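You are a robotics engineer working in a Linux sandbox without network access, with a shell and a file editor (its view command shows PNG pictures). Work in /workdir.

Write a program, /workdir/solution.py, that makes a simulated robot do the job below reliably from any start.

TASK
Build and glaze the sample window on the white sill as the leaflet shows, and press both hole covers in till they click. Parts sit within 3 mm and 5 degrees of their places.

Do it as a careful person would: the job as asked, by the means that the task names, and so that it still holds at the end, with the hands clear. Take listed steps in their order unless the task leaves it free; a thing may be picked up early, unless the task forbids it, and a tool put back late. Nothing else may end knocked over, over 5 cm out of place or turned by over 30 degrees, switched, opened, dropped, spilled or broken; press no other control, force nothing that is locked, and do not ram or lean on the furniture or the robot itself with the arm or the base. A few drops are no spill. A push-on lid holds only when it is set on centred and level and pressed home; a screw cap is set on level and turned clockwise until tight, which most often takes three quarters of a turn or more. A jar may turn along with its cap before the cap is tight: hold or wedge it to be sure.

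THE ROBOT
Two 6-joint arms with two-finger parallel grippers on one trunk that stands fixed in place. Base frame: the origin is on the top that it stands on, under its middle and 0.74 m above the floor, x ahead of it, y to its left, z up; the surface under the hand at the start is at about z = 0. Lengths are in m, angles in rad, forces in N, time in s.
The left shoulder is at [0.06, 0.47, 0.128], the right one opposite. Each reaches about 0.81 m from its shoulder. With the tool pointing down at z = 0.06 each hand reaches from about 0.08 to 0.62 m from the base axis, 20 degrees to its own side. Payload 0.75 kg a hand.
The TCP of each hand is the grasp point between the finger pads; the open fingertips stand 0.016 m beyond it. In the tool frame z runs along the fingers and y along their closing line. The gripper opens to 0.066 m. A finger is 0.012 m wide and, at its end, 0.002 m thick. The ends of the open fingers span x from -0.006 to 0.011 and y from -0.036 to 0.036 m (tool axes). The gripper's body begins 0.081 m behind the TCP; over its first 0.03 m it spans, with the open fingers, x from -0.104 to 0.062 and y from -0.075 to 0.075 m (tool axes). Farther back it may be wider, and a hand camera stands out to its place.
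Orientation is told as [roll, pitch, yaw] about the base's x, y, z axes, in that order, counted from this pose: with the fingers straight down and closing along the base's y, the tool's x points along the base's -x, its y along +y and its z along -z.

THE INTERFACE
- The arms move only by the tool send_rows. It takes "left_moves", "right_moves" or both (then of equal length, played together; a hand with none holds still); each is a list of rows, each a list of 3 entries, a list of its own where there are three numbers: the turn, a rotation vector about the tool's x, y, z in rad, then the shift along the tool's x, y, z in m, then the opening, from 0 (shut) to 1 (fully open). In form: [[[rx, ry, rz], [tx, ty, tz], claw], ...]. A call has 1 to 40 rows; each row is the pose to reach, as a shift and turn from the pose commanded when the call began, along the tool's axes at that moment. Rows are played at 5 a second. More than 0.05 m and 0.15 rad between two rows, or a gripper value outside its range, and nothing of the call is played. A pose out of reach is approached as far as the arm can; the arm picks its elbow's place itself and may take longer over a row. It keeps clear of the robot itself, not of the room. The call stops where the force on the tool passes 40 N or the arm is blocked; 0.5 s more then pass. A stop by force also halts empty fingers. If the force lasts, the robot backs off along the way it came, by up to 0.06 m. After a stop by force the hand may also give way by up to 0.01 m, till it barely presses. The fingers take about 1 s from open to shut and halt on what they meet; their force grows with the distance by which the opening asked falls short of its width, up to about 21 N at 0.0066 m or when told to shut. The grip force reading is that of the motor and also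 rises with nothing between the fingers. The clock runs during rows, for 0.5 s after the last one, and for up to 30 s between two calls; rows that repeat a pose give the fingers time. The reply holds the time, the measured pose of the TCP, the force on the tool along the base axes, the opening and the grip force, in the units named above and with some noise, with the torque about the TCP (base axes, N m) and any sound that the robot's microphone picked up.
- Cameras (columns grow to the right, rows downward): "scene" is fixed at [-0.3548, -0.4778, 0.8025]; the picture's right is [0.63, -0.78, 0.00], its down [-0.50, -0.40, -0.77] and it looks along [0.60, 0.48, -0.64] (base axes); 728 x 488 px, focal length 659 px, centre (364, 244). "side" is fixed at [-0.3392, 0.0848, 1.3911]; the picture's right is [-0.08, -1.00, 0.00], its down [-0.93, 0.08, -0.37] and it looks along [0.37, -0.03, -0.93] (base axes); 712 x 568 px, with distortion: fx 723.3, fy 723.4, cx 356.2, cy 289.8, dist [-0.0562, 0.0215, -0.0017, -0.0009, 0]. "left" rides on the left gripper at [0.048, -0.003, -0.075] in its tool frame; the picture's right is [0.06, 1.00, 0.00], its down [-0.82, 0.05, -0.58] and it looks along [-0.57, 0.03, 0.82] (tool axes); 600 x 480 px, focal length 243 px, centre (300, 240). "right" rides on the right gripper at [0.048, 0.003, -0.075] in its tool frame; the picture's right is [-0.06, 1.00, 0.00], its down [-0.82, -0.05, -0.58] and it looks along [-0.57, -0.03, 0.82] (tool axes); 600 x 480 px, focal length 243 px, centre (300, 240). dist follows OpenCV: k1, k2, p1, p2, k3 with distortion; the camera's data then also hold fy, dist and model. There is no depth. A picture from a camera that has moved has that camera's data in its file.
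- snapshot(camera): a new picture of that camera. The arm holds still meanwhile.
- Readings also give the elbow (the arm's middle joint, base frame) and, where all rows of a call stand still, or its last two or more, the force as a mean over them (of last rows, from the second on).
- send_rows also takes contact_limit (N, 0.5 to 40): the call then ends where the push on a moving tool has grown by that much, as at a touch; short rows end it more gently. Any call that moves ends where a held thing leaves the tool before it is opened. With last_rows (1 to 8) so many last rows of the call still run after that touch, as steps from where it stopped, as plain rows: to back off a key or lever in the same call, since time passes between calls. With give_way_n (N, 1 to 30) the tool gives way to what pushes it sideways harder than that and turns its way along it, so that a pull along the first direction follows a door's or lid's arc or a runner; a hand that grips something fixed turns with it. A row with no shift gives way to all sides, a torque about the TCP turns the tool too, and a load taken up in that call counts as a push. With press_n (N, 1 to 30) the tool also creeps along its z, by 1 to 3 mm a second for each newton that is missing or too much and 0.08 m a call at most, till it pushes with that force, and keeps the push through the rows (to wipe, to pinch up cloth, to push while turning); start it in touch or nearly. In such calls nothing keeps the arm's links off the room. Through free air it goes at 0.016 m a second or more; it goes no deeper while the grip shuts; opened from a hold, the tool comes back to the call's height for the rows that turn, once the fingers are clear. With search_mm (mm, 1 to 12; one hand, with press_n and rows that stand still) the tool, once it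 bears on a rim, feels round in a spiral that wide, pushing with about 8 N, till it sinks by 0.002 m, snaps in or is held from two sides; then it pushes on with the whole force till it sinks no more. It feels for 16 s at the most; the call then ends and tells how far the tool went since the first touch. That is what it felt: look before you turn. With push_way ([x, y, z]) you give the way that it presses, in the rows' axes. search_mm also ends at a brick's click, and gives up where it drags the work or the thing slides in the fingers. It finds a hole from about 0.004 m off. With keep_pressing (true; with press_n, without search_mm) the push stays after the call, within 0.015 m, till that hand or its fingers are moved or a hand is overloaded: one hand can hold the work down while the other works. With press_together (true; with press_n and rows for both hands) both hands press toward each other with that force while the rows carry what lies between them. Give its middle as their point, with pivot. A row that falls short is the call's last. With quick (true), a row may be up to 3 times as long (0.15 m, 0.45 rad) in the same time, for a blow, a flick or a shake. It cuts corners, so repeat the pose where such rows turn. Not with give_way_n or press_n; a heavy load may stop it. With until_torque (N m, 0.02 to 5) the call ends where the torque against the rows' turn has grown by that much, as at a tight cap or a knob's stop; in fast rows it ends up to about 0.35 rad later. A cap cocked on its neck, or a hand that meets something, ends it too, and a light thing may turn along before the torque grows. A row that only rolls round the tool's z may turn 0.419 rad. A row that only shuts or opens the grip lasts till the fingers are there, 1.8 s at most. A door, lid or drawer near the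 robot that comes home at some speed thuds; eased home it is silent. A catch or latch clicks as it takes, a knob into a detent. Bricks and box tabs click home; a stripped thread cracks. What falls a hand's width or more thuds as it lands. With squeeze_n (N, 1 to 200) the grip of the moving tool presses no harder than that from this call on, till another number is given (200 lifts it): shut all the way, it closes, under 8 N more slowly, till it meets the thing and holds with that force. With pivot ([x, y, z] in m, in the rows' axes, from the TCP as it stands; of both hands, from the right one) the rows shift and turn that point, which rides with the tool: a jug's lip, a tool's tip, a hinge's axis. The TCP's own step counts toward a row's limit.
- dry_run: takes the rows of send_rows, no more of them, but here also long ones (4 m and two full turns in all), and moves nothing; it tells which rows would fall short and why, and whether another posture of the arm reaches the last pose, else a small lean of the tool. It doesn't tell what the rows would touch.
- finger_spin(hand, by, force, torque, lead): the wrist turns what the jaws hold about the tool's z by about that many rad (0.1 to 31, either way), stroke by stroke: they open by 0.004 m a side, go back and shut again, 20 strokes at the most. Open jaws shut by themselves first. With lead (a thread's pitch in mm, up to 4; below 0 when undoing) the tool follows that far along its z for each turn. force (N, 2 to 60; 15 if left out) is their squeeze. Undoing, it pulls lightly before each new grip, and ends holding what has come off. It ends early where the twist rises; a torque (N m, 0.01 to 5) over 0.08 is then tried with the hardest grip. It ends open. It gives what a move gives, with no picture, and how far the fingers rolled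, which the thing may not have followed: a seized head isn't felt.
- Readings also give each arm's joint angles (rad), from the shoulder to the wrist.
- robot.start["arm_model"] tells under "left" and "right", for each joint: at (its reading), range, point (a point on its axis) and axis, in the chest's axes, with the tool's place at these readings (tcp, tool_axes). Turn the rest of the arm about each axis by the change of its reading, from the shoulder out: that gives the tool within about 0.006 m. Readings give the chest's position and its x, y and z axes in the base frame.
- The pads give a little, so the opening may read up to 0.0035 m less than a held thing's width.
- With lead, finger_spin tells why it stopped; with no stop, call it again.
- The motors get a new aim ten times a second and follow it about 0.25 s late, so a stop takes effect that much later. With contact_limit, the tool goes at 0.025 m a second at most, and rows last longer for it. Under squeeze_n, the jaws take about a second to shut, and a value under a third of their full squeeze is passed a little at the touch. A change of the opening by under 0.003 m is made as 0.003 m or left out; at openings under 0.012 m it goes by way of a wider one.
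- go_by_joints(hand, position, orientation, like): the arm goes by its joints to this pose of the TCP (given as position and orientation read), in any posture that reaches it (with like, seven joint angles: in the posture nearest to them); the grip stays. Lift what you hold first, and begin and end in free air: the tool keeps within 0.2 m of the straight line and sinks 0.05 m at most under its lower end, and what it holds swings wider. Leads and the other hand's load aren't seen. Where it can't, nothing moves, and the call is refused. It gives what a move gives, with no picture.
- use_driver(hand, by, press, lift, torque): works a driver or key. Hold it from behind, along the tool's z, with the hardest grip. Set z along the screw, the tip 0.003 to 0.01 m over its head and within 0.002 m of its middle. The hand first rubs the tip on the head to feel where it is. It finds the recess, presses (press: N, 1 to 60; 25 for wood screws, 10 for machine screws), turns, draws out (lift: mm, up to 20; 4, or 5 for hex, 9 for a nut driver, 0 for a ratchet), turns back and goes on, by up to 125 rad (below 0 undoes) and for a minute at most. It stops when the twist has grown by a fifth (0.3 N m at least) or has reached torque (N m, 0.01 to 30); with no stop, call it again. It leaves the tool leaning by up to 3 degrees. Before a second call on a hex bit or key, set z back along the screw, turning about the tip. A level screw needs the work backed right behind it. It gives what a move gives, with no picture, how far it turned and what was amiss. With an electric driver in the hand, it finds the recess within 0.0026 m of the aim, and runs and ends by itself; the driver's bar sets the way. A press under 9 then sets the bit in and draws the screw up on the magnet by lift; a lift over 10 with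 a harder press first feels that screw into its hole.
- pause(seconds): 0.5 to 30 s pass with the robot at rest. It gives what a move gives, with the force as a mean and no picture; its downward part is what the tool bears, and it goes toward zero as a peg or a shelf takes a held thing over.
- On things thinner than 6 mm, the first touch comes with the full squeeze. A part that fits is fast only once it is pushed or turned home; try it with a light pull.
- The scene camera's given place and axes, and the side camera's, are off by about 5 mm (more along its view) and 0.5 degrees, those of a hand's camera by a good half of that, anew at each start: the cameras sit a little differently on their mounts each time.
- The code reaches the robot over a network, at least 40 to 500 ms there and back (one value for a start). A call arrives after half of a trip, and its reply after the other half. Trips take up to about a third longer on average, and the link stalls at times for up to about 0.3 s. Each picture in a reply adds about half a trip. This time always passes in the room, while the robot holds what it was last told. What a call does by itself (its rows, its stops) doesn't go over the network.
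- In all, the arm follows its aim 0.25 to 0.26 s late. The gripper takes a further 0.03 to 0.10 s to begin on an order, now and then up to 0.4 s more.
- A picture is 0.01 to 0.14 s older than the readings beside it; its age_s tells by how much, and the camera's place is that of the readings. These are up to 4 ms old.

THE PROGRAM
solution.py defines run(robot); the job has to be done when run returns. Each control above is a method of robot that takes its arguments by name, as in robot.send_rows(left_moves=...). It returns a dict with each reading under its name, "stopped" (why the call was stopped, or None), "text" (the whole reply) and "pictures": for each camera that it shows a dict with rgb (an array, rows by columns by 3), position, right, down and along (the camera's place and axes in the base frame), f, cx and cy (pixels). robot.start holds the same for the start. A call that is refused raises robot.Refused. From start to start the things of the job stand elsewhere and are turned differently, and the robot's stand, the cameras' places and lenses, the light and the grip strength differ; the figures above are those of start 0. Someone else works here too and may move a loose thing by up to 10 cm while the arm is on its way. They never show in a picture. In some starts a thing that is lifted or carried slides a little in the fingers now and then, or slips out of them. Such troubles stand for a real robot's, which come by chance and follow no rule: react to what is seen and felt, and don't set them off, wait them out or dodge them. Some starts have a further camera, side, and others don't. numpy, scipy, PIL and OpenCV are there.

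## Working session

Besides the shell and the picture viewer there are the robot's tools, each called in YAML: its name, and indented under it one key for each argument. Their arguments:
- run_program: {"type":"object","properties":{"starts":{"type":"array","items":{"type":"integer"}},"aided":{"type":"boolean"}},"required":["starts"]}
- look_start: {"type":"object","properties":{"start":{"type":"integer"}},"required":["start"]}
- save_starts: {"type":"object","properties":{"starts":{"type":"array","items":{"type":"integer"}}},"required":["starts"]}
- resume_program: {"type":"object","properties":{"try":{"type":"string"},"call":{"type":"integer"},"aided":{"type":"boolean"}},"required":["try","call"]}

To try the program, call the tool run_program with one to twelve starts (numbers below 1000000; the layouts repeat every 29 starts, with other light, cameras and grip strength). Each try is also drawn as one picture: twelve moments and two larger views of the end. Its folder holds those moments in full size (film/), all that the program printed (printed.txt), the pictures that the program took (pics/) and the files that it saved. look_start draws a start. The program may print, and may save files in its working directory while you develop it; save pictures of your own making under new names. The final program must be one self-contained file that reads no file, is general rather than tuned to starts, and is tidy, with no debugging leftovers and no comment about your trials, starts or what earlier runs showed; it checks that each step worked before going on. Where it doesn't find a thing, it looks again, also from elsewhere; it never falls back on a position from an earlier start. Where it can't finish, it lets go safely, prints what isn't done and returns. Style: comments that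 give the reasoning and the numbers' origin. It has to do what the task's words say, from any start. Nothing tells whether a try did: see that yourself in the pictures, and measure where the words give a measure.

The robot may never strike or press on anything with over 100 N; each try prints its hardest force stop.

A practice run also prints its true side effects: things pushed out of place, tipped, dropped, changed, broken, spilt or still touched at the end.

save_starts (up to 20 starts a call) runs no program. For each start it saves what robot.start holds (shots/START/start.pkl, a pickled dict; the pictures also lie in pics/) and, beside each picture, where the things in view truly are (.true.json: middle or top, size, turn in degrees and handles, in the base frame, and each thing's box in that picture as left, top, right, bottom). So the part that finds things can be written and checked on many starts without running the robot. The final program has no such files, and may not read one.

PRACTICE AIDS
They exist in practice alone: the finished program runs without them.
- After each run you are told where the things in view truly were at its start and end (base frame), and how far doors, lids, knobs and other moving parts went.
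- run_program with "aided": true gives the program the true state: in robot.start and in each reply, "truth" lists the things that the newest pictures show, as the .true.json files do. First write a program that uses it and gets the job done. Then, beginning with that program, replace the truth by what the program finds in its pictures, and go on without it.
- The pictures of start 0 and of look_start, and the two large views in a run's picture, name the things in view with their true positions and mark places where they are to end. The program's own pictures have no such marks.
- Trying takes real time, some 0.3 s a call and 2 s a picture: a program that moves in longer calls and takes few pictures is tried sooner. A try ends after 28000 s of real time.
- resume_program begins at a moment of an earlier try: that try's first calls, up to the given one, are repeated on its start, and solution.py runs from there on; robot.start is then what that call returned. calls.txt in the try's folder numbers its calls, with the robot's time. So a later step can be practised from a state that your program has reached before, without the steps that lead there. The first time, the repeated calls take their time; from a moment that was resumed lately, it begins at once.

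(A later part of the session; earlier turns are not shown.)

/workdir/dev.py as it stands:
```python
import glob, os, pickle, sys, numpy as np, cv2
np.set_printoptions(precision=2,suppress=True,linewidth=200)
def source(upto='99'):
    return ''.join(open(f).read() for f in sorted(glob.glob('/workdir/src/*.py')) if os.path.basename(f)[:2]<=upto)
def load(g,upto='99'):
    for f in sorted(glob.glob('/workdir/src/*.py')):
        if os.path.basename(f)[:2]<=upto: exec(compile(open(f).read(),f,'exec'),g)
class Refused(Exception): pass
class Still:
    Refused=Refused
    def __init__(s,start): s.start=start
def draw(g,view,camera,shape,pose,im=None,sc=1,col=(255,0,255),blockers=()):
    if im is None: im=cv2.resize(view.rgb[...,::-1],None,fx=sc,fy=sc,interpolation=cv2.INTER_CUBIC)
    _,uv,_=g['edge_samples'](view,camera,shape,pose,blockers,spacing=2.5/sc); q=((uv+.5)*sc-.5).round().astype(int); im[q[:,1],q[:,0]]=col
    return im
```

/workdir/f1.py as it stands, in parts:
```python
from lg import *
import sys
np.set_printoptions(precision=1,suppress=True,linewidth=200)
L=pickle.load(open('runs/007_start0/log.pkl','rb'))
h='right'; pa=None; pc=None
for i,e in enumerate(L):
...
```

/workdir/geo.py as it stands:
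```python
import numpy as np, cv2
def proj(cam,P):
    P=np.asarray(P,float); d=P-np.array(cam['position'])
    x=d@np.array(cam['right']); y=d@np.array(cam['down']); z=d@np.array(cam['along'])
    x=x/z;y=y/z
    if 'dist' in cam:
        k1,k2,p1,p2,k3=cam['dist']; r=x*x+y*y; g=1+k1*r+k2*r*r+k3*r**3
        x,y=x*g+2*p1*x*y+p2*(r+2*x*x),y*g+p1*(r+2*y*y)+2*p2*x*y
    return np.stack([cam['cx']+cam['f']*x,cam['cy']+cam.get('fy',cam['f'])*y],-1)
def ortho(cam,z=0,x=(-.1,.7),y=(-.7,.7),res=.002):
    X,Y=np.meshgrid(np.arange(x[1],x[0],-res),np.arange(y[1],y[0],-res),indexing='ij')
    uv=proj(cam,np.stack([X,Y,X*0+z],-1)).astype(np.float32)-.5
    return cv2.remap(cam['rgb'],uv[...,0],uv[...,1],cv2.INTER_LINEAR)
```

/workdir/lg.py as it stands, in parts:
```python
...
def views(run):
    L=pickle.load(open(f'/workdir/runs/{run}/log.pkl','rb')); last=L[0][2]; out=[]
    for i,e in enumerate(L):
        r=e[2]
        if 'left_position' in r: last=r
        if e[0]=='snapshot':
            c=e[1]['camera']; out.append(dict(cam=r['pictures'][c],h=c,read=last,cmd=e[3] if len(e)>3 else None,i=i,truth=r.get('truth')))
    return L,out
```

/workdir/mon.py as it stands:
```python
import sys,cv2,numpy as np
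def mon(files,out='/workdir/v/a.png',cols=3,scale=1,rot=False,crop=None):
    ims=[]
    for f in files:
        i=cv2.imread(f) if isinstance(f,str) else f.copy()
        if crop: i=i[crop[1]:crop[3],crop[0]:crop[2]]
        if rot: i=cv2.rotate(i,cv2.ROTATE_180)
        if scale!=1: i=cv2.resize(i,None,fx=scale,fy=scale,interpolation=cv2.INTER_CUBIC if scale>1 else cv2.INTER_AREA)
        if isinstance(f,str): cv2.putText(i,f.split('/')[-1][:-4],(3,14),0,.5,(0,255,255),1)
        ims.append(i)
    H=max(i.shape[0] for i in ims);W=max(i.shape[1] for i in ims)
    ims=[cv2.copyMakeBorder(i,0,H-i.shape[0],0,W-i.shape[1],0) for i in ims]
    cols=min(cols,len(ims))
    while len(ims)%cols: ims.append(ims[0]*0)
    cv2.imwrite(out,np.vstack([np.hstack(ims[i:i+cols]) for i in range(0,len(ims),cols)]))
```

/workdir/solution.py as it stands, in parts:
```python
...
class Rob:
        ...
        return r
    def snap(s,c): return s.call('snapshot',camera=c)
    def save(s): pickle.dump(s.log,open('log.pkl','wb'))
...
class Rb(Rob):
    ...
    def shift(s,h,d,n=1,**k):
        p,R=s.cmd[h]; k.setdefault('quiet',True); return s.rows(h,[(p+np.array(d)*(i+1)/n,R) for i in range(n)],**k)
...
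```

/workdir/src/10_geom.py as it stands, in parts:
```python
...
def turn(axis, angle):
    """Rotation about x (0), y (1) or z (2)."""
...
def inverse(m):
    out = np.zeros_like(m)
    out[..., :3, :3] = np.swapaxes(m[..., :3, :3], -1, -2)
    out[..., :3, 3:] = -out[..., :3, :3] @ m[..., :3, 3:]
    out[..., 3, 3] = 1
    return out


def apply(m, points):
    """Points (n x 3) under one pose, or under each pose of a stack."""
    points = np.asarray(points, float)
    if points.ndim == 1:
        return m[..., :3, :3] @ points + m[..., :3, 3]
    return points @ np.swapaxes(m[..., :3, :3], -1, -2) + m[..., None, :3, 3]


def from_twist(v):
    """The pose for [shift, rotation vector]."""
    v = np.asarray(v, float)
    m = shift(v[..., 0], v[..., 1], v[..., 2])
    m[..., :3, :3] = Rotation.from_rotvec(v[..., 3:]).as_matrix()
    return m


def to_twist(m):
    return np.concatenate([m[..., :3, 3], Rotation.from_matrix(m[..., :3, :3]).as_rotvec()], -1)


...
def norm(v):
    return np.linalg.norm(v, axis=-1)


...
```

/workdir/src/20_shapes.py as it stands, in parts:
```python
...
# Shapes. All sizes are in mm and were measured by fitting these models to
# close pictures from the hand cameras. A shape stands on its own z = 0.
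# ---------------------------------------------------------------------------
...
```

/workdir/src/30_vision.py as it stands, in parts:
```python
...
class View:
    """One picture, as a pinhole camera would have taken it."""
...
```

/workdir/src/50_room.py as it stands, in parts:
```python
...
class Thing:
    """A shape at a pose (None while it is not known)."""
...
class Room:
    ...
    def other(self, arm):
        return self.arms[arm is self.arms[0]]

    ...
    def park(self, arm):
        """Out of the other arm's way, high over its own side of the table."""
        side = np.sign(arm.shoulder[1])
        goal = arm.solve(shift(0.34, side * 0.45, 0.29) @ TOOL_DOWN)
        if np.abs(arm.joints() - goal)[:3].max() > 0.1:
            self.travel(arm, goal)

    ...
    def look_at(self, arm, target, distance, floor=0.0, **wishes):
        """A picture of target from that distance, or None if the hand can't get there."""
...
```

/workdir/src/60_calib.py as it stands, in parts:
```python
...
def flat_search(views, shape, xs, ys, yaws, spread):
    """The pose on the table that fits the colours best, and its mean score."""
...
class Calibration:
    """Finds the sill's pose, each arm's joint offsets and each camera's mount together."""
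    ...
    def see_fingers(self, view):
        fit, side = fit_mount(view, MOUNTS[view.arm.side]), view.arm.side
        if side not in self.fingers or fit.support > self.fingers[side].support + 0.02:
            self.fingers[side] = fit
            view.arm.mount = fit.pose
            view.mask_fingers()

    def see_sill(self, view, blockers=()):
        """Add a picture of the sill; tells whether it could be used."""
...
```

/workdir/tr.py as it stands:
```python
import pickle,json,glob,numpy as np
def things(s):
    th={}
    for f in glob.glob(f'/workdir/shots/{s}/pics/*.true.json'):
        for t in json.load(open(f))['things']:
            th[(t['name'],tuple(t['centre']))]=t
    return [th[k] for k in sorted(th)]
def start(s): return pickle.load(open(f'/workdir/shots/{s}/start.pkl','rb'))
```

```bash
cd /workdir; head -c 1500 runs/007_start0/calls.txt; ls runs/007_start0; cat > src/70_survey.py <<'E'


# ---------------------------------------------------------------------------
# Finding the things
# ---------------------------------------------------------------------------

class Survey:
    """Calibrates the arms and finds everything on the table."""

    def __init__(self, room):
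        self.room = room
        self.views = []
        self.jig, self.leaflet = Thing(JIG, fixed=True), Thing(LEAFLET, fixed=True)
        room.things += [self.jig, self.leaflet]
        self.calibration = None

    def first_look(self):
        """The sill and the leaflet, roughly, from where the cameras are at the start."""
        room = self.room
        pictures = room.link.readings['pictures']
        hands = [View(pictures[arm.side], arm) for arm in room.arms]
        views = hands + [View(pictures[name]) for name in ('scene', 'side') if name in pictures]
        self.jig.pose, _ = flat_search(views, JIG, np.arange(0.16, 0.46, 0.008), np.arange(-0.25, 0.25, 0.012),
                                       np.arange(-3, 4) * 0.1, [0.005, 0.008, 0.05])
        self.calibration = Calibration(room.arms, self.jig)
        for view in hands:
            self.calibration.see_fingers(view)
        self.find_leaflet(views)

    def find_leaflet(self, views):
        self.leaflet.pose, _ = flat_search(views, LEAFLET, np.arange(0.33, 0.65, 0.01), np.arange(-0.3, 0.3, 0.02),
                                           np.arange(-4, 5) * 0.08, [0.008, 0.015, 0.05])

    def calibrate(self, arm):
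        side = np.sign(arm.shoulder[1])
        # Along the sill toward the arm, distance, yaw and pitch: the joints' offsets can only
        # be told apart from postures that differ in all of them.
        for along, distance, yaw, pitch in ((0.10, 0.25, 0, 0), (0.14, 0.22, -90, 20), (0.02, 0.2, -75, -20),
                                            (0.12, 0.2, 20, -25), (0.17, 0.19, 90, 0), (0.08, 0.21, 150, 15)):
            target = apply(self.jig.pose, [0, side * along, SILL_TOP * MM])
            for further in (0, 0.03, 0.06):
                view = self.room.look_at(arm, target, distance + further, TRAVEL_FLOOR, yaw=side * yaw * DEG,
                                         pitch=pitch * DEG, but=[self.jig])
                if view:
                    self.views.append(view)
                    self.calibration.see_fingers(view)
                    self.calibration.see_sill(view)
                    break

    def sweep(self, arm):
        """Pictures from high up that cover the arm's half of the table from two directions."""
        side = np.sign(arm.shoulder[1])
        for x, y, yaw in ((0.1, 0.1, 120), (0.06, 0.27, 0), (0.25, 0.25, 0), (0.42, 0.15, -20), (0.52, 0.38, 0),
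                          (0.36, 0.55, 60), (0.38, 0.36, -90)):
            view = self.room.look_at(arm, [x, side * y, 0], 0.34, TRAVEL_FLOOR, yaw=side * yaw * DEG)
            if view:
                self.views.append(view)

    def run(self):
        self.first_look()
        for arm in self.room.arms:
            self.room.park(self.room.other(arm))
            self.calibrate(arm)
            self.sweep(arm)
E
cat >> dev.py <<'E'
def build(upto='99'):
    open('/workdir/full.py','w').write(source(upto))
def pack(r):
    r=dict(r)
    if r.get('pictures'): r['pictures']={k:{**c,'rgb':cv2.imencode('.png',np.asarray(c['rgb']),[cv2.IMWRITE_PNG_COMPRESSION,1])[1]} for k,c in r['pictures'].items()}
    return r
def unpack(r):
    r=dict(r)
    if r.get('pictures'): r['pictures']={k:{**c,'rgb':cv2.imdecode(c['rgb'],1)} for k,c in r['pictures'].items()}
    return r
class Logged:
    def __init__(s,robot,n=0):
        s.r=robot; s.start=robot.start; s.Refused=robot.Refused; s.f=open('log.pkl','wb'); s.n=n; s.put('start',{},robot.start); s.truth=robot.start.get('truth')
    def put(s,name,k,r): pickle.dump((name,k,pack(r)),s.f); s.f.flush()
    def __getattr__(s,name):
        if name.startswith('_'): raise AttributeError(name)
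        def f(**k):
            s.n+=1
            try: r=getattr(s.r,name)(**k)
            except s.Refused as e: s.put(name,k,{'refused':str(e)}); raise
            s.put(name,k,r)
            if name=='snapshot': s.truth=r.get('truth')
            return r
        return f
def rundir(run): return glob.glob('/workdir/runs/%03d_*'%run)[0] if isinstance(run,int) else run
def readlog(run):
    out=[]; f=open(rundir(run)+'/log.pkl','rb')
    while True:
        try: out.append(pickle.load(f))
        except EOFError: return out
class End(BaseException): pass
class Replay:
    Refused=Refused
    def __init__(s,run,n=0,stop=None):
        s.L=readlog(run); s.start=unpack(s.L[0][2]); s.n=n; s.stop=stop; s.truth=s.start.get('truth')
    def __getattr__(s,name):
        if name.startswith('_'): raise AttributeError(name)
        def f(**k):
            s.n+=1
            if s.n>=len(s.L) or s.n==s.stop: raise End('end of log at %d'%s.n)
            nm,kk,r=s.L[s.n]
            if nm!=name or set(k)!=set(kk): raise End('diverged at %d: %s %s for %s %s'%(s.n,name,list(k),nm,list(kk)))
            if 'refused' in r: raise Refused(r['refused'])
            if name=='snapshot': s.truth=r.get('truth')
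            return unpack(r)
        return f
def save(obj,path,mod):
    class P(pickle.Pickler):
        def persistent_id(s,o):
            if isinstance(o,(Logged,Replay,Still)): return 'robot'
            if isinstance(o,mod.Shape): return 'shape:'+o.name
        def reducer_override(s,o):
            if isinstance(o,mod.View): o._classes=None
            return NotImplemented
    with open(path,'wb') as f: P(f).dump(obj)
def restore(path,robot,mod):
    shapes={v.name:v for v in vars(mod).values() if isinstance(v,mod.Shape)}
    class U(pickle.Unpickler):
        def persistent_load(s,p): return robot if p=='robot' else shapes[p[6:]]
    return U(open(path,'rb')).load()
def stub(module):
    build(); open('/workdir/solution.py','w').write("import sys\nsys.path.insert(0,'/workdir')\nfrom %s import run\n"%module)
E
cat > x1.py <<'E'
import dev, full, time
from full import *
def run(robot):
    robot=dev.Logged(robot); room=Room(robot); s=Survey(room); t=time.process_time()
    s.run()
    print('calls',robot.n,'cpu',time.process_time()-t,'time',room.link.readings['time'],'views',len(s.views),'misses',s.calibration.worst,to_twist(s.jig.pose)*1e3)
    for a in room.arms: print(a.offsets*1e3)
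    dev.save(s,'survey.pkl',full)
E
cat > sim.py <<'E'
# kinematic stand-in: checks planning and row limits without the robot
import dev, full, tr, numpy as np
from full import *
class Fake:
    Refused=dev.Refused
    def __init__(s,k): s.start=tr.start(k); s.r=dict(s.start); s.n=0; s.rows=0; s.T={}
    def send_rows(s,**k):
        s.n+=1
        for h in('left','right'):
            if h+'_moves' not in k: continue
            if h not in s.T:
                T=shift(*s.r[h+'_position']); T[:3,:3]=Rotation.from_euler('xyz',s.r[h+'_orientation']).as_matrix(); s.T[h]=T@TOOL_DOWN
            M=from_twist([[0]*6]+[r[1]+r[0] for r in k[h+'_moves']]); d=to_twist(inverse(M[:-1])@M[1:]); s.rows+=len(d)
            assert len(d)<=40 and norm(d[:,:3]).max()<.05 and norm(d[:,3:]).max()<.15,(norm(d[:,:3]).max(),norm(d[:,3:]).max())
            T=s.T[h]=s.T[h]@M[-1]; s.r={**s.r,h+'_position':T[:3,3],h+'_orientation':Rotation.from_matrix((T@TOOL_DOWN)[:3,:3]).as_euler('xyz'),h+'_finger_gap':k[h+'_moves'][-1][2]*.066,'stopped':None,'text':''}
        return s.r
    def snapshot(s,camera): s.n+=1; return {'pictures':{camera:s.start['pictures'][camera]}}
if __name__=='__main__':
  import time
  full.Calibration.see_sill=lambda s,v:True
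  for k in range(29):
    f=Fake(k); s=Survey(Room(f)); t=time.time(); s.run(); print(k,len(s.views),f.n,f.rows,'%.1f'%(time.time()-t))
E
python -c "import dev; dev.stub('x1')"; python sim.py
```

```text
1 3.7 s send_rows
2 8.6 s send_rows
3 12.3 s send_rows
4 15.1 s send_rows
5 17.5 s send_rows
6 18.4 s send_rows
7 19.5 s send_rows
8 19.8 s snapshot
9 21.7 s send_rows
10 22.7 s send_rows
11 23.0 s snapshot
12 25.6 s send_rows
13 25.9 s snapshot
14 28.1 s send_rows
15 29.9 s send_rows
16 30.3 s snapshot
17 33.2 s send_rows
18 36.6 s send_rows
19 36.9 s snapshot
20 41.3 s send_rows
21 41.6 s snapshot
22 47.6 s send_rows
23 49.8 s send_rows
24 50.9 s send_rows
25 52.3 s send_rows
26 53.4 s send_rows
27 54.4 s send_rows
28 55.4 s send_rows
29 56.5 s send_rows
30 57.5 s send_rows
31 58.6 s send_rows
32 59.6 s send_rows
33 60.6 s send_rows
34 61.0 s snapshot
35 62.2 s send_rows
36 63.2 s send_rows
37 64.3 s send_rows
38 65.3 s send_rows
39 66.3 s send_rows
40 67.3 s send_rows
41 68.3 s send_rows
42 69.4 s send_rows
43 70.5 s send_rows
44 71.5 s send_rows
45 72.5 s send_rows
46 73.6 s send_rows
47 74.6 s send_rows
48 75.6 s send_rows
49 76.6 s send_rows
50 76.9 s snapshot
51 78.0 s send_rows
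52 79.3 s send_rows
53 85.7 s send_rows
54 87.7 s send_rows
55 88.0 s snapshot
56 91.4 s send_rows
57 95.0 s send_rows
58 98.1 s send_rows
59 99.1 s send_rows
60 100.2 s send_rows
61 100.4 s snapshot
62 102.4 s send_rows
63 102.7 s snapshot
64 105.2 s send_rows
65 105.5 s snapshot
66 107.7 s send_rows
67 110.5 s send_rows
68 110.8 s snapshot
69 112.2 s send_rows
calls.txt
film
film.png
log.pkl
pics
printed.txt
solution.py
0 26 56 478 1.1
1 26 56 482 1.2
2 25 54 468 1.2
3 26 56 478 1.2
4 26 56 480 1.2
5 26 56 471 1.1
6 26 56 487 1.1
7 26 56 477 1.1
8 26 56 475 1.4
9 25 54 485 1.2
10 26 56 468 1.2
11 26 56 470 1.1
12 26 56 468 1.0
13 26 56 476 1.1
14 26 56 474 1.1
15 26 56 479 1.1
16 26 56 481 1.1
17 25 54 478 1.1
18 25 54 476 1.2
19 25 54 466 1.2
20 26 56 470 1.1
21 26 56 480 1.2
22 25 54 467 1.2
23 26 56 474 1.2
24 25 54 483 1.2
25 26 56 466 1.2
26 26 56 485 1.2
27 23 50 465 1.2
28 25 54 487 1.2
```

run_program:
  starts: [0,1,9,12,20,27]
  aided: true

```text
start 0: the program ran to its end; ended at 134 s after 54 calls; force stops 0; side effects: none; picture: runs/008_start0/film.png
truly, at the start (base frame, m): frame spigot middle [0.417, 0.017, 0.023], turned -64.0 degrees; white window stile middle [0.268, -0.239, 0.052], turned -155.0 degrees; frame spigot middle [0.034, 0.094, 0.023], turned 165.0 degrees; white window mullion middle [0.334, -0.336, 0.052], turned 20.0 degrees; frame spigot middle [0.357, -0.102, 0.023], turned -64.0 degrees; white window stile middle [0.355, -0.404, 0.052], turned -111.0 degrees; blue setting block middle [0.085, 0.094, 0.009], turned 15.0 degrees; blue setting block middle [0.122, 0.264, 0.009], turned -21.0 degrees; blue setting block middle [0.186, 0.384, 0.009], turned 89.0 degrees; blue setting block middle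 [0.369, 0.104, 0.009], turned -86.0 degrees; green tinted pane middle [0.321, 0.415, 0.055], turned -90.0 degrees; blue tinted pane middle [0.381, 0.415, 0.055], turned -90.0 degrees; white head rail middle [0.164, 0.041, 0.019], turned -92.0 degrees; black hole cover middle [0.502, -0.301, 0.008], turned 136.0 degrees; black hole cover middle [0.271, -0.403, 0.008], turned 27.0 degrees; leaflet middle [0.566, 0.071, 0.133], turned -90.0 degrees
truly, at the end (base frame, m): frame spigot middle [0.417, 0.017, 0.023], turned -64.0 degrees; white window stile middle [0.268, -0.239, 0.052], turned -155.0 degrees; frame spigot middle [0.034, 0.094, 0.023], turned 165.0 degrees; white window mullion middle [0.334, -0.336, 0.052], turned 20.0 degrees; frame spigot middle [0.357, -0.102, 0.023], turned -64.0 degrees; white window stile middle [0.355, -0.404, 0.052], turned -111.0 degrees; blue setting block middle [0.085, 0.094, 0.009], turned 15.0 degrees; blue setting block middle [0.122, 0.264, 0.009], turned -21.0 degrees; blue setting block middle [0.186, 0.384, 0.009], turned 89.0 degrees; blue setting block middle [0.369, 0.104, 0.009], turned -86.0 degrees; green tinted pane middle [0.321, 0.415, 0.055], turned -90.0 degrees; blue tinted pane middle [0.381, 0.415, 0.055], turned -90.0 degrees; white head rail middle [0.164, 0.041, 0.019], turned -92.0 degrees; black hole cover middle [0.502, -0.301, 0.008], turned 136.0 degrees; black hole cover middle [0.271, -0.403, 0.008], turned 27.0 degrees
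calls 54 cpu 4.354388907000001 time 133.7 views 25 misses [0.54 0.68 0.87 1.14 0.64 0.33 0.82 0.9  1.19 1.83 1.41 0.74] [291.35  69.21   0.05   0.     0.     1.85]
[  6.56   0.7   -5.08 -20.67   5.79 -17.72]
[ 13.27  -1.66   1.89 -25.63 -13.87 -62.87]

start 1: the program ran to its end; ended at 137 s after 56 calls; force stops 0; side effects: none; picture: runs/008_start1/film.png
truly, at the start (base frame, m): frame spigot middle [0.484, -0.149, 0.023], turned 140.0 degrees; white window stile middle [0.439, 0.007, 0.052], turned -113.0 degrees; frame spigot middle [0.294, -0.27, 0.023], turned 11.0 degrees; white window mullion middle [0.112, 0.103, 0.052], turned -136.0 degrees; frame spigot middle [0.066, -0.271, 0.023], turned 25.0 degrees; white window stile middle [0.454, -0.276, 0.052], turned -69.0 degrees; blue setting block middle [0.162, 0.283, 0.009], turned -40.0 degrees; blue setting block middle [0.281, 0.158, 0.009], turned 106.0 degrees; blue setting block middle [0.267, 0.105, 0.009], turned 62.0 degrees; blue setting block middle [0.43, -0.063, 0.009], turned -174.0 degrees; green tinted pane middle [0.371, 0.365, 0.055], turned -90.0 degrees; blue tinted pane middle [0.431, 0.365, 0.055], turned -90.0 degrees; white head rail middle [0.213, 0.039, 0.019], turned -91.0 degrees; black hole cover middle [0.274, -0.046, 0.008], turned -149.0 degrees; black hole cover middle [0.474, -0.071, 0.008], turned 98.0 degrees; leaflet middle [0.617, -0.04, 0.133], turned -89.0 degrees
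truly, at the end (base frame, m): frame spigot middle [0.484, -0.149, 0.023], turned 140.0 degrees; white window stile middle [0.439, 0.007, 0.052], turned -113.0 degrees; frame spigot middle [0.294, -0.27, 0.023], turned 11.0 degrees; white window mullion middle [0.112, 0.103, 0.052], turned -136.0 degrees; frame spigot middle [0.066, -0.271, 0.023], turned 25.0 degrees; white window stile middle [0.454, -0.276, 0.052], turned -69.0 degrees; blue setting block middle [0.162, 0.283, 0.009], turned -40.0 degrees; blue setting block middle [0.281, 0.158, 0.009], turned 106.0 degrees; blue setting block middle [0.267, 0.105, 0.009], turned 62.0 degrees; blue setting block middle [0.43, -0.063, 0.009], turned -174.0 degrees; green tinted pane middle [0.371, 0.365, 0.055], turned -90.0 degrees; blue tinted pane middle [0.431, 0.365, 0.055], turned -90.0 degrees; white head rail middle [0.213, 0.039, 0.019], turned -91.0 degrees; black hole cover middle [0.274, -0.046, 0.008], turned -149.0 degrees; black hole cover middle [0.474, -0.071, 0.008], turned 98.0 degrees; leaflet middle [0.617, -0.04, 0.133], turned -89.0 degrees
calls 56 cpu 4.287332984 time 136.3 views 26 misses [ 0.94  0.66 20.09  1.53  0.93  0.91  0.46  0.9   1.75  1.62  0.65  1.2 ] [342.49  17.76  -0.03   0.     0.     0.71]
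[  3.67  -3.25   3.73 -25.43 -20.98   6.1 ]
[ 12.73   3.51  -0.97 -41.64  -9.96  72.36]

start 9: the program ran to its end; ended at 127 s after 54 calls; force stops 0; side effects: none; picture: runs/008_start9/film.png
truly, at the start (base frame, m): frame spigot middle [0.396, -0.092, 0.023], turned 174.0 degrees; white window stile middle [0.415, 0.012, 0.052], turned -16.0 degrees; frame spigot middle [0.225, -0.047, 0.023], turned -125.0 degrees; white window mullion middle [0.388, 0.2, 0.052], turned 5.0 degrees; frame spigot middle [0.041, -0.334, 0.023], turned -38.0 degrees; white window stile middle [0.335, -0.28, 0.052], turned -171.0 degrees; blue setting block middle [0.124, 0.334, 0.009], turned 99.0 degrees; blue setting block middle [0.177, 0.298, 0.009], turned 134.0 degrees; blue setting block middle [0.497, 0.375, 0.009], turned 123.0 degrees; blue setting block middle [0.099, 0.107, 0.009], turned -127.0 degrees; green tinted pane middle [0.321, 0.415, 0.055], turned -90.0 degrees; blue tinted pane middle [0.381, 0.415, 0.055], turned -90.0 degrees; white head rail middle [0.171, 0.07, 0.019], turned -89.0 degrees; black hole cover middle [0.278, -0.215, 0.008], turned -164.0 degrees; black hole cover middle [-0.002, -0.165, 0.008], turned 88.0 degrees; leaflet middle [0.565, 0.093, 0.133], turned -90.0 degrees
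truly, at the end (base frame, m): frame spigot middle [0.396, -0.092, 0.023], turned 174.0 degrees; white window stile middle [0.415, 0.012, 0.052], turned -16.0 degrees; frame spigot middle [0.225, -0.047, 0.023], turned -125.0 degrees; white window mullion middle [0.388, 0.2, 0.052], turned 5.0 degrees; frame spigot middle [0.041, -0.334, 0.023], turned -38.0 degrees; white window stile middle [0.335, -0.28, 0.052], turned -171.0 degrees; blue setting block middle [0.124, 0.334, 0.009], turned 99.0 degrees; blue setting block middle [0.177, 0.298, 0.009], turned 134.0 degrees; blue setting block middle [0.497, 0.375, 0.009], turned 123.0 degrees; blue setting block middle [0.099, 0.107, 0.009], turned -127.0 degrees; green tinted pane middle [0.321, 0.415, 0.055], turned -90.0 degrees; blue tinted pane middle [0.381, 0.415, 0.055], turned -90.0 degrees; white head rail middle [0.171, 0.07, 0.019], turned -89.0 degrees; black hole cover middle [0.278, -0.215, 0.008], turned -164.0 degrees; black hole cover middle [-0.002, -0.165, 0.008], turned 88.0 degrees
calls 54 cpu 4.345927092 time 126.9 views 25 misses [0.37 0.71 0.93 0.78 0.97 0.48 0.23 0.77 0.99 1.15 1.24 0.55] [285.19  71.83   0.01   0.     0.    -0.98]
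[-11.29  -4.13   7.68  33.5   21.11 -16.8 ]
[-19.49  -8.32   6.31  61.61  21.09 -58.99]

start 12: the program ran to its end; ended at 152 s after 56 calls; force stops 0; side effects: none; picture: runs/008_start12/film.png
truly, at the start (base frame, m): frame spigot middle [0.438, -0.141, 0.023], turned -141.0 degrees; white window stile middle [0.186, -0.355, 0.052], turned -104.0 degrees; frame spigot middle [0.232, -0.214, 0.023], turned 45.0 degrees; white window mullion middle [0.265, -0.384, 0.052], turned 163.0 degrees; frame spigot middle [0.171, -0.292, 0.023], turned 75.0 degrees; white window stile middle [0.281, -0.513, 0.052], turned -89.0 degrees; blue setting block middle [0.185, 0.316, 0.009], turned 82.0 degrees; blue setting block middle [0.6, 0.208, 0.009], turned -93.0 degrees; blue setting block middle [0.425, 0.081, 0.009], turned -51.0 degrees; blue setting block middle [0.482, 0.179, 0.009], turned -43.0 degrees; green tinted pane middle [0.371, 0.265, 0.055], turned -90.0 degrees; blue tinted pane middle [0.431, 0.265, 0.055], turned -90.0 degrees; white head rail middle [0.195, 0.068, 0.019], turned 80.0 degrees; black hole cover middle [0.35, -0.41, 0.008], turned 40.0 degrees; black hole cover middle [0.429, -0.314, 0.008], turned -146.0 degrees; leaflet middle [0.581, -0.139, 0.133], turned -87.0 degrees
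truly, at the end (base frame, m): frame spigot middle [0.438, -0.141, 0.023], turned -141.0 degrees; white window stile middle [0.186, -0.355, 0.052], turned -104.0 degrees; frame spigot middle [0.232, -0.214, 0.023], turned 45.0 degrees; white window mullion middle [0.265, -0.384, 0.052], turned 163.0 degrees; frame spigot middle [0.171, -0.292, 0.023], turned 75.0 degrees; white window stile middle [0.281, -0.513, 0.052], turned -89.0 degrees; blue setting block middle [0.185, 0.316, 0.009], turned 82.0 degrees; blue setting block middle [0.6, 0.208, 0.009], turned -93.0 degrees; blue setting block middle [0.425, 0.081, 0.009], turned -51.0 degrees; blue setting block middle [0.482, 0.179, 0.009], turned -43.0 degrees; green tinted pane middle [0.371, 0.265, 0.055], turned -90.0 degrees; blue tinted pane middle [0.431, 0.265, 0.055], turned -90.0 degrees; white head rail middle [0.195, 0.068, 0.019], turned 80.0 degrees; black hole cover middle [0.35, -0.41, 0.008], turned 40.0 degrees; black hole cover middle [0.429, -0.314, 0.008], turned -146.0 degrees; leaflet middle [0.581, -0.139, 0.133], turned -87.0 degrees
calls 56 cpu 4.341896973 time 150.5 views 26 misses [1.17 0.71 1.01 1.07 1.41 0.32 0.7  0.37 0.71 1.16 1.64 1.36] [342.29 -77.34  -0.     0.     0.    11.8 ]
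[ 20.61  -7.59   7.3  -24.35  21.24  -7.68]
[  4.75  -1.5    1.32  16.2  -28.48  38.7 ]

start 20: the program ran to its end; ended at 128 s after 56 calls; force stops 0; side effects: none; picture: runs/008_start20/film.png
truly, at the start (base frame, m): frame spigot middle [0.361, -0.272, 0.023], turned 17.0 degrees; white window stile middle [0.173, -0.222, 0.052], turned -174.0 degrees; frame spigot middle [0.088, -0.068, 0.023], turned -38.0 degrees; white window mullion middle [0.442, -0.383, 0.052], turned 16.0 degrees; frame spigot middle [0.563, -0.376, 0.023], turned -1.0 degrees; white window stile middle [0.225, -0.498, 0.052], turned 43.0 degrees; blue setting block middle [0.162, 0.268, 0.009], turned 39.0 degrees; blue setting block middle [0.036, 0.21, 0.009], turned 179.0 degrees; blue setting block middle [0.587, 0.38, 0.009], turned -88.0 degrees; blue setting block middle [0.111, 0.12, 0.009], turned -131.0 degrees; green tinted pane middle [0.371, 0.365, 0.055], turned -90.0 degrees; blue tinted pane middle [0.431, 0.365, 0.055], turned -90.0 degrees; white head rail middle [0.46, -0.107, 0.019], turned 89.0 degrees; black hole cover middle [0.236, -0.01, 0.008], turned -158.0 degrees; black hole cover middle [0.245, -0.369, 0.008], turned -11.0 degrees; leaflet middle [0.604, -0.002, 0.133], turned -91.0 degrees
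truly, at the end (base frame, m): frame spigot middle [0.361, -0.272, 0.023], turned 17.0 degrees; white window stile middle [0.173, -0.222, 0.052], turned -174.0 degrees; frame spigot middle [0.088, -0.068, 0.023], turned -38.0 degrees; white window mullion middle [0.442, -0.383, 0.052], turned 16.0 degrees; frame spigot middle [0.563, -0.376, 0.023], turned -1.0 degrees; white window stile middle [0.225, -0.498, 0.052], turned 43.0 degrees; blue setting block middle [0.162, 0.268, 0.009], turned 39.0 degrees; blue setting block middle [0.036, 0.21, 0.009], turned 179.0 degrees; blue setting block middle [0.587, 0.38, 0.009], turned -88.0 degrees; blue setting block middle [0.111, 0.12, 0.009], turned -131.0 degrees; green tinted pane middle [0.371, 0.365, 0.055], turned -90.0 degrees; blue tinted pane middle [0.431, 0.365, 0.055], turned -90.0 degrees; white head rail middle [0.46, -0.107, 0.019], turned 89.0 degrees; black hole cover middle [0.236, -0.01, 0.008], turned -158.0 degrees; black hole cover middle [0.245, -0.369, 0.008], turned -11.0 degrees
calls 56 cpu 4.344004874 time 127.9 views 26 misses [1.16 0.76 1.46 1.59 1.95 0.91 0.79 0.74 0.66 2.   1.83 1.08] [340.16  21.19   0.14   0.     0.    -1.32]
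[ 5.52  1.66  1.95 -8.08 10.47  2.03]
[-12.43  -5.68   2.58  42.97  -0.56  53.86]

start 27: the program ran to its end; ended at 136 s after 50 calls; force stops 0; side effects: none; picture: runs/008_start27/film.png
truly, at the start (base frame, m): frame spigot middle [0.368, -0.265, 0.023], turned 179.0 degrees; white window stile middle [0.059, -0.108, 0.052], turned -51.0 degrees; frame spigot middle [0.018, -0.265, 0.023], turned -24.0 degrees; white window mullion middle [0.342, -0.03, 0.052], turned -156.0 degrees; frame spigot middle [0.278, -0.337, 0.023], turned -76.0 degrees; white window stile middle [0.226, -0.249, 0.052], turned -74.0 degrees; blue setting block middle [0.209, 0.34, 0.009], turned 93.0 degrees; blue setting block middle [0.178, 0.186, 0.009], turned -77.0 degrees; blue setting block middle [0.105, 0.293, 0.009], turned -133.0 degrees; blue setting block middle [0.355, 0.07, 0.009], turned 49.0 degrees; green tinted pane middle [0.271, 0.415, 0.055], turned -90.0 degrees; blue tinted pane middle [0.331, 0.415, 0.055], turned -90.0 degrees; white head rail middle [0.122, 0.07, 0.019], turned -90.0 degrees; black hole cover middle [0.173, -0.181, 0.008], turned -84.0 degrees; black hole cover middle [0.252, -0.427, 0.008], turned 177.0 degrees; leaflet middle [0.502, 0.011, 0.133], turned -89.0 degrees
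truly, at the end (base frame, m): frame spigot middle [0.368, -0.265, 0.023], turned 179.0 degrees; white window stile middle [0.059, -0.108, 0.052], turned -51.0 degrees; frame spigot middle [0.018, -0.265, 0.023], turned -24.0 degrees; white window mullion middle [0.342, -0.03, 0.052], turned -156.0 degrees; frame spigot middle [0.278, -0.337, 0.023], turned -76.0 degrees; white window stile middle [0.226, -0.249, 0.052], turned -74.0 degrees; blue setting block middle [0.209, 0.34, 0.009], turned 93.0 degrees; blue setting block middle [0.178, 0.186, 0.009], turned -77.0 degrees; blue setting block middle [0.105, 0.293, 0.009], turned -133.0 degrees; blue setting block middle [0.355, 0.07, 0.009], turned 49.0 degrees; green tinted pane middle [0.271, 0.415, 0.055], turned -90.0 degrees; blue tinted pane middle [0.331, 0.415, 0.055], turned -90.0 degrees; white head rail middle [0.122, 0.07, 0.019], turned -90.0 degrees; black hole cover middle [0.173, -0.181, 0.008], turned -84.0 degrees; black hole cover middle [0.252, -0.427, 0.008], turned 177.0 degrees; leaflet middle [0.502, 0.011, 0.133], turned -89.0 degrees
calls 50 cpu 4.291641746 time 135.1 views 23 misses [ 0.39  0.8  19.98  1.01  0.93  0.85  0.67  0.55  1.1   1.15  0.43  0.41] [241.68  69.82   0.05   0.     0.    -2.7 ]
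[  1.    -2.8    1.37 -12.12 -11.71 -24.  ]
[ -7.79  -0.82   0.76  15.97   4.48 -30.83]
```

```bash
cd /workdir; cat >> dev.py <<'E'
NAMES={'frame spigot':'SPIGOT','white window stile':'STILE','white window mullion':'MULLION','blue setting block':'BLOCK','green tinted pane':'GREEN_PANE','blue tinted pane':'BLUE_PANE','white head rail':'RAIL','black hole cover':'COVER'}
def truth(mod,things):
    out=[]
    for t in things:
        if t['name'] in NAMES:
            sh=getattr(mod,NAMES[t['name']]); out.append((sh,mod.shift(*t['centre'])@mod.turn(2,t['yaw']*mod.DEG)@mod.shift(*-sh.middle)))
    return out
E
cat > t4.py <<'E'
import dev,full,tr,sys
from full import *
from mon import mon
k=int(sys.argv[1]); s=dev.restore(f'runs/008_start{k}/survey.pkl',None,full); ims=[]
for v in s.views:
    im=dev.draw(vars(full),v,v.pose,JIG,s.jig.pose); dev.draw(vars(full),v,v.pose,LEAFLET,s.leaflet.pose,im)
    for sh,p in dev.truth(full,tr.things(k)): dev.draw(vars(full),v,v.pose,sh,p,im,col=(0,255,255))
    ims.append(im)
mon(ims[int(sys.argv[2]):][:12],cols=4,rot=True,scale=.8)
E
python t4.py 9 13
```

```text
(no output)
```

View /workdir/v/a.png

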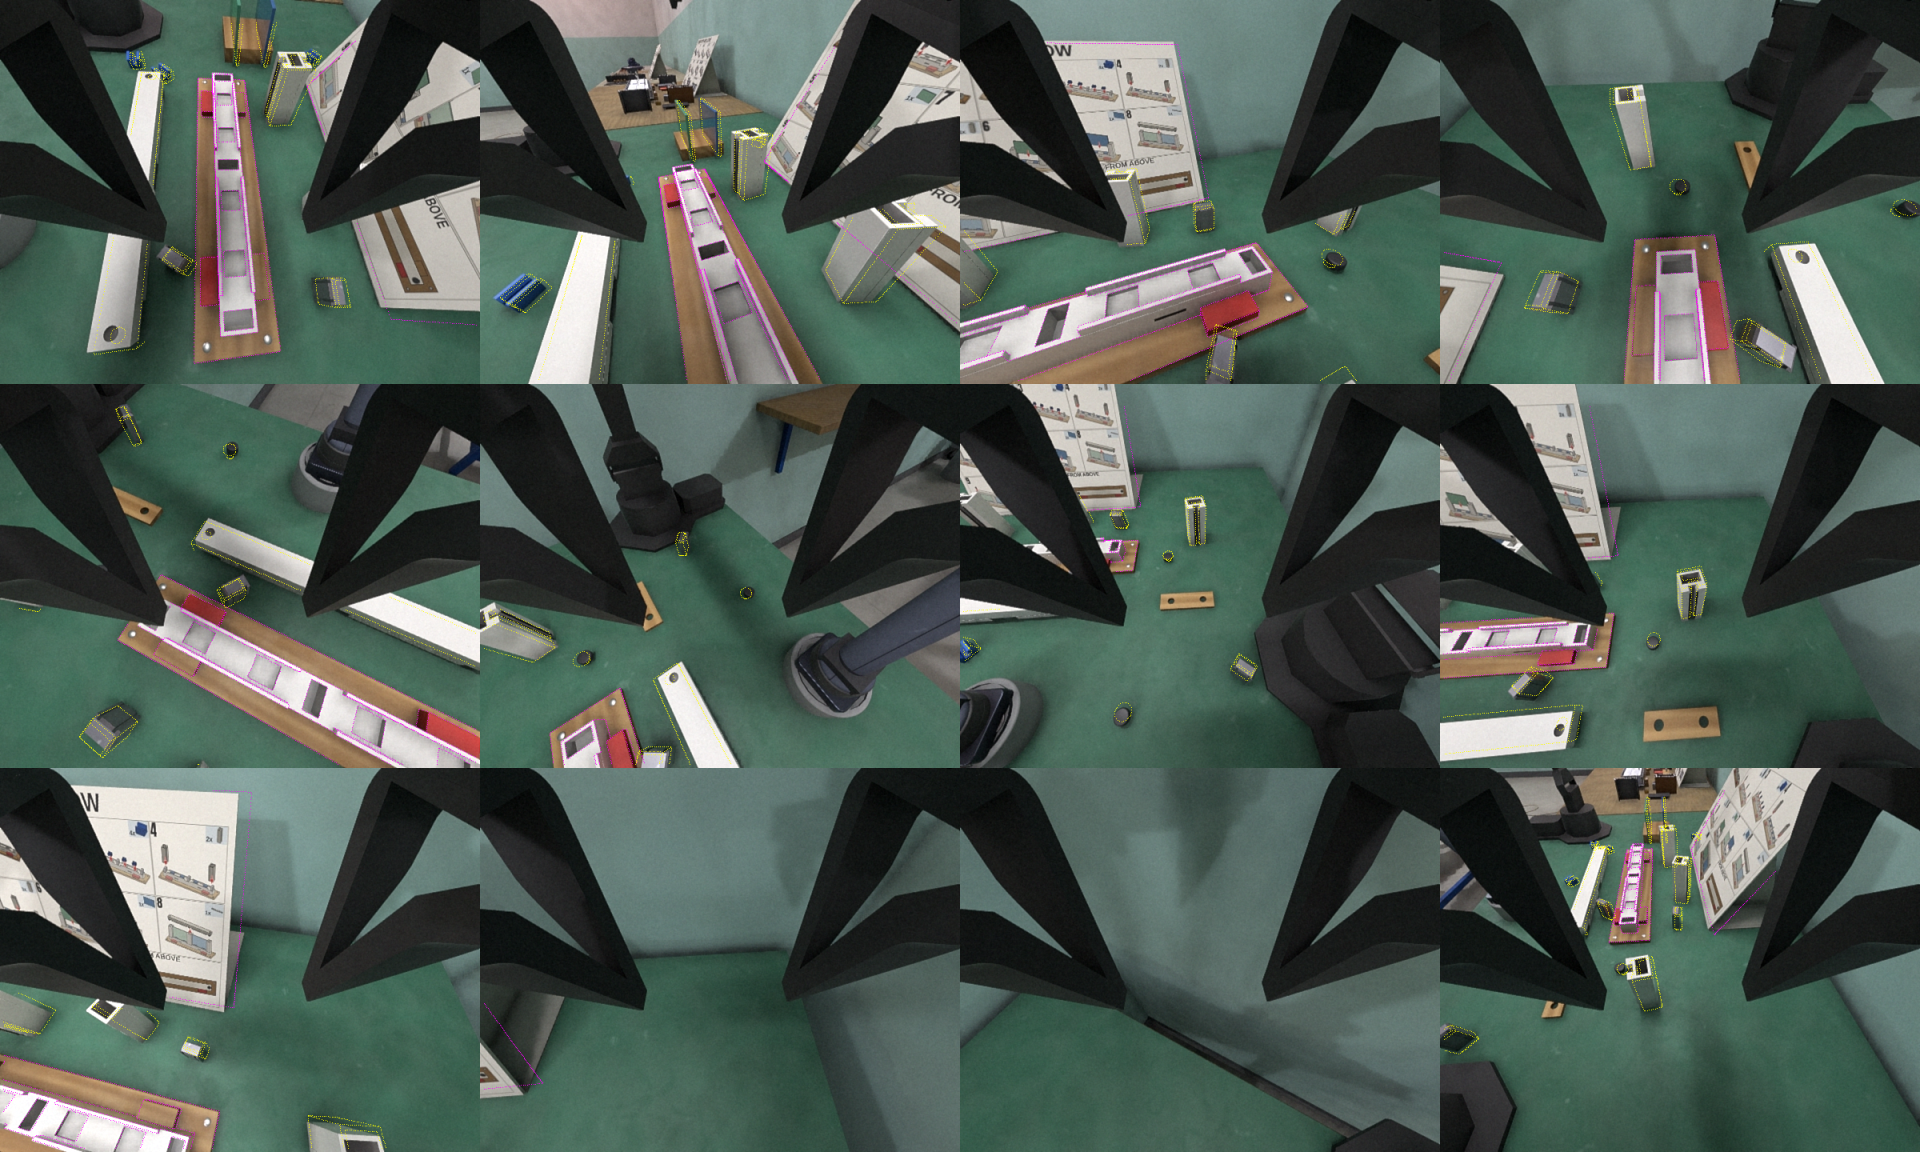

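```bash
cd /workdir; cat > t5.py <<'E'
import tr,numpy as np,cv2
from geo import ortho
from mon import mon
ims=[]
for s in range(29):
    P=tr.start(s)['pictures']; a=ortho(P['side'],x=(-.3,.95),y=(-.95,.95),res=.006); b=ortho(P['scene'],x=(-.3,.95),y=(-.95,.95),res=.006)
    a=np.where(a.sum(2,keepdims=True)<1,b,a)[...,::-1].copy()
    for y in(-.6,-.7): cv2.line(a,(int((.95-y)/.006),0),(int((.95-y)/.006),300),(0,255,255) if y==-.6 else (0,0,255))
    cv2.line(a,(0,int(.25/.006)),(400,int(.25/.006)),(0,255,255))
    th=[t for t in tr.things(s) if t['name']!='leaflet']
    cv2.putText(a,'%d %.2f %.2f'%(s,min(t['centre'][1] for t in th),max(t['centre'][0] for t in th)),(3,14),0,.5,(0,255,255),1); ims.append(a)
mon(ims,cols=6)
E
python t5.py
```

```text
(no output)
```

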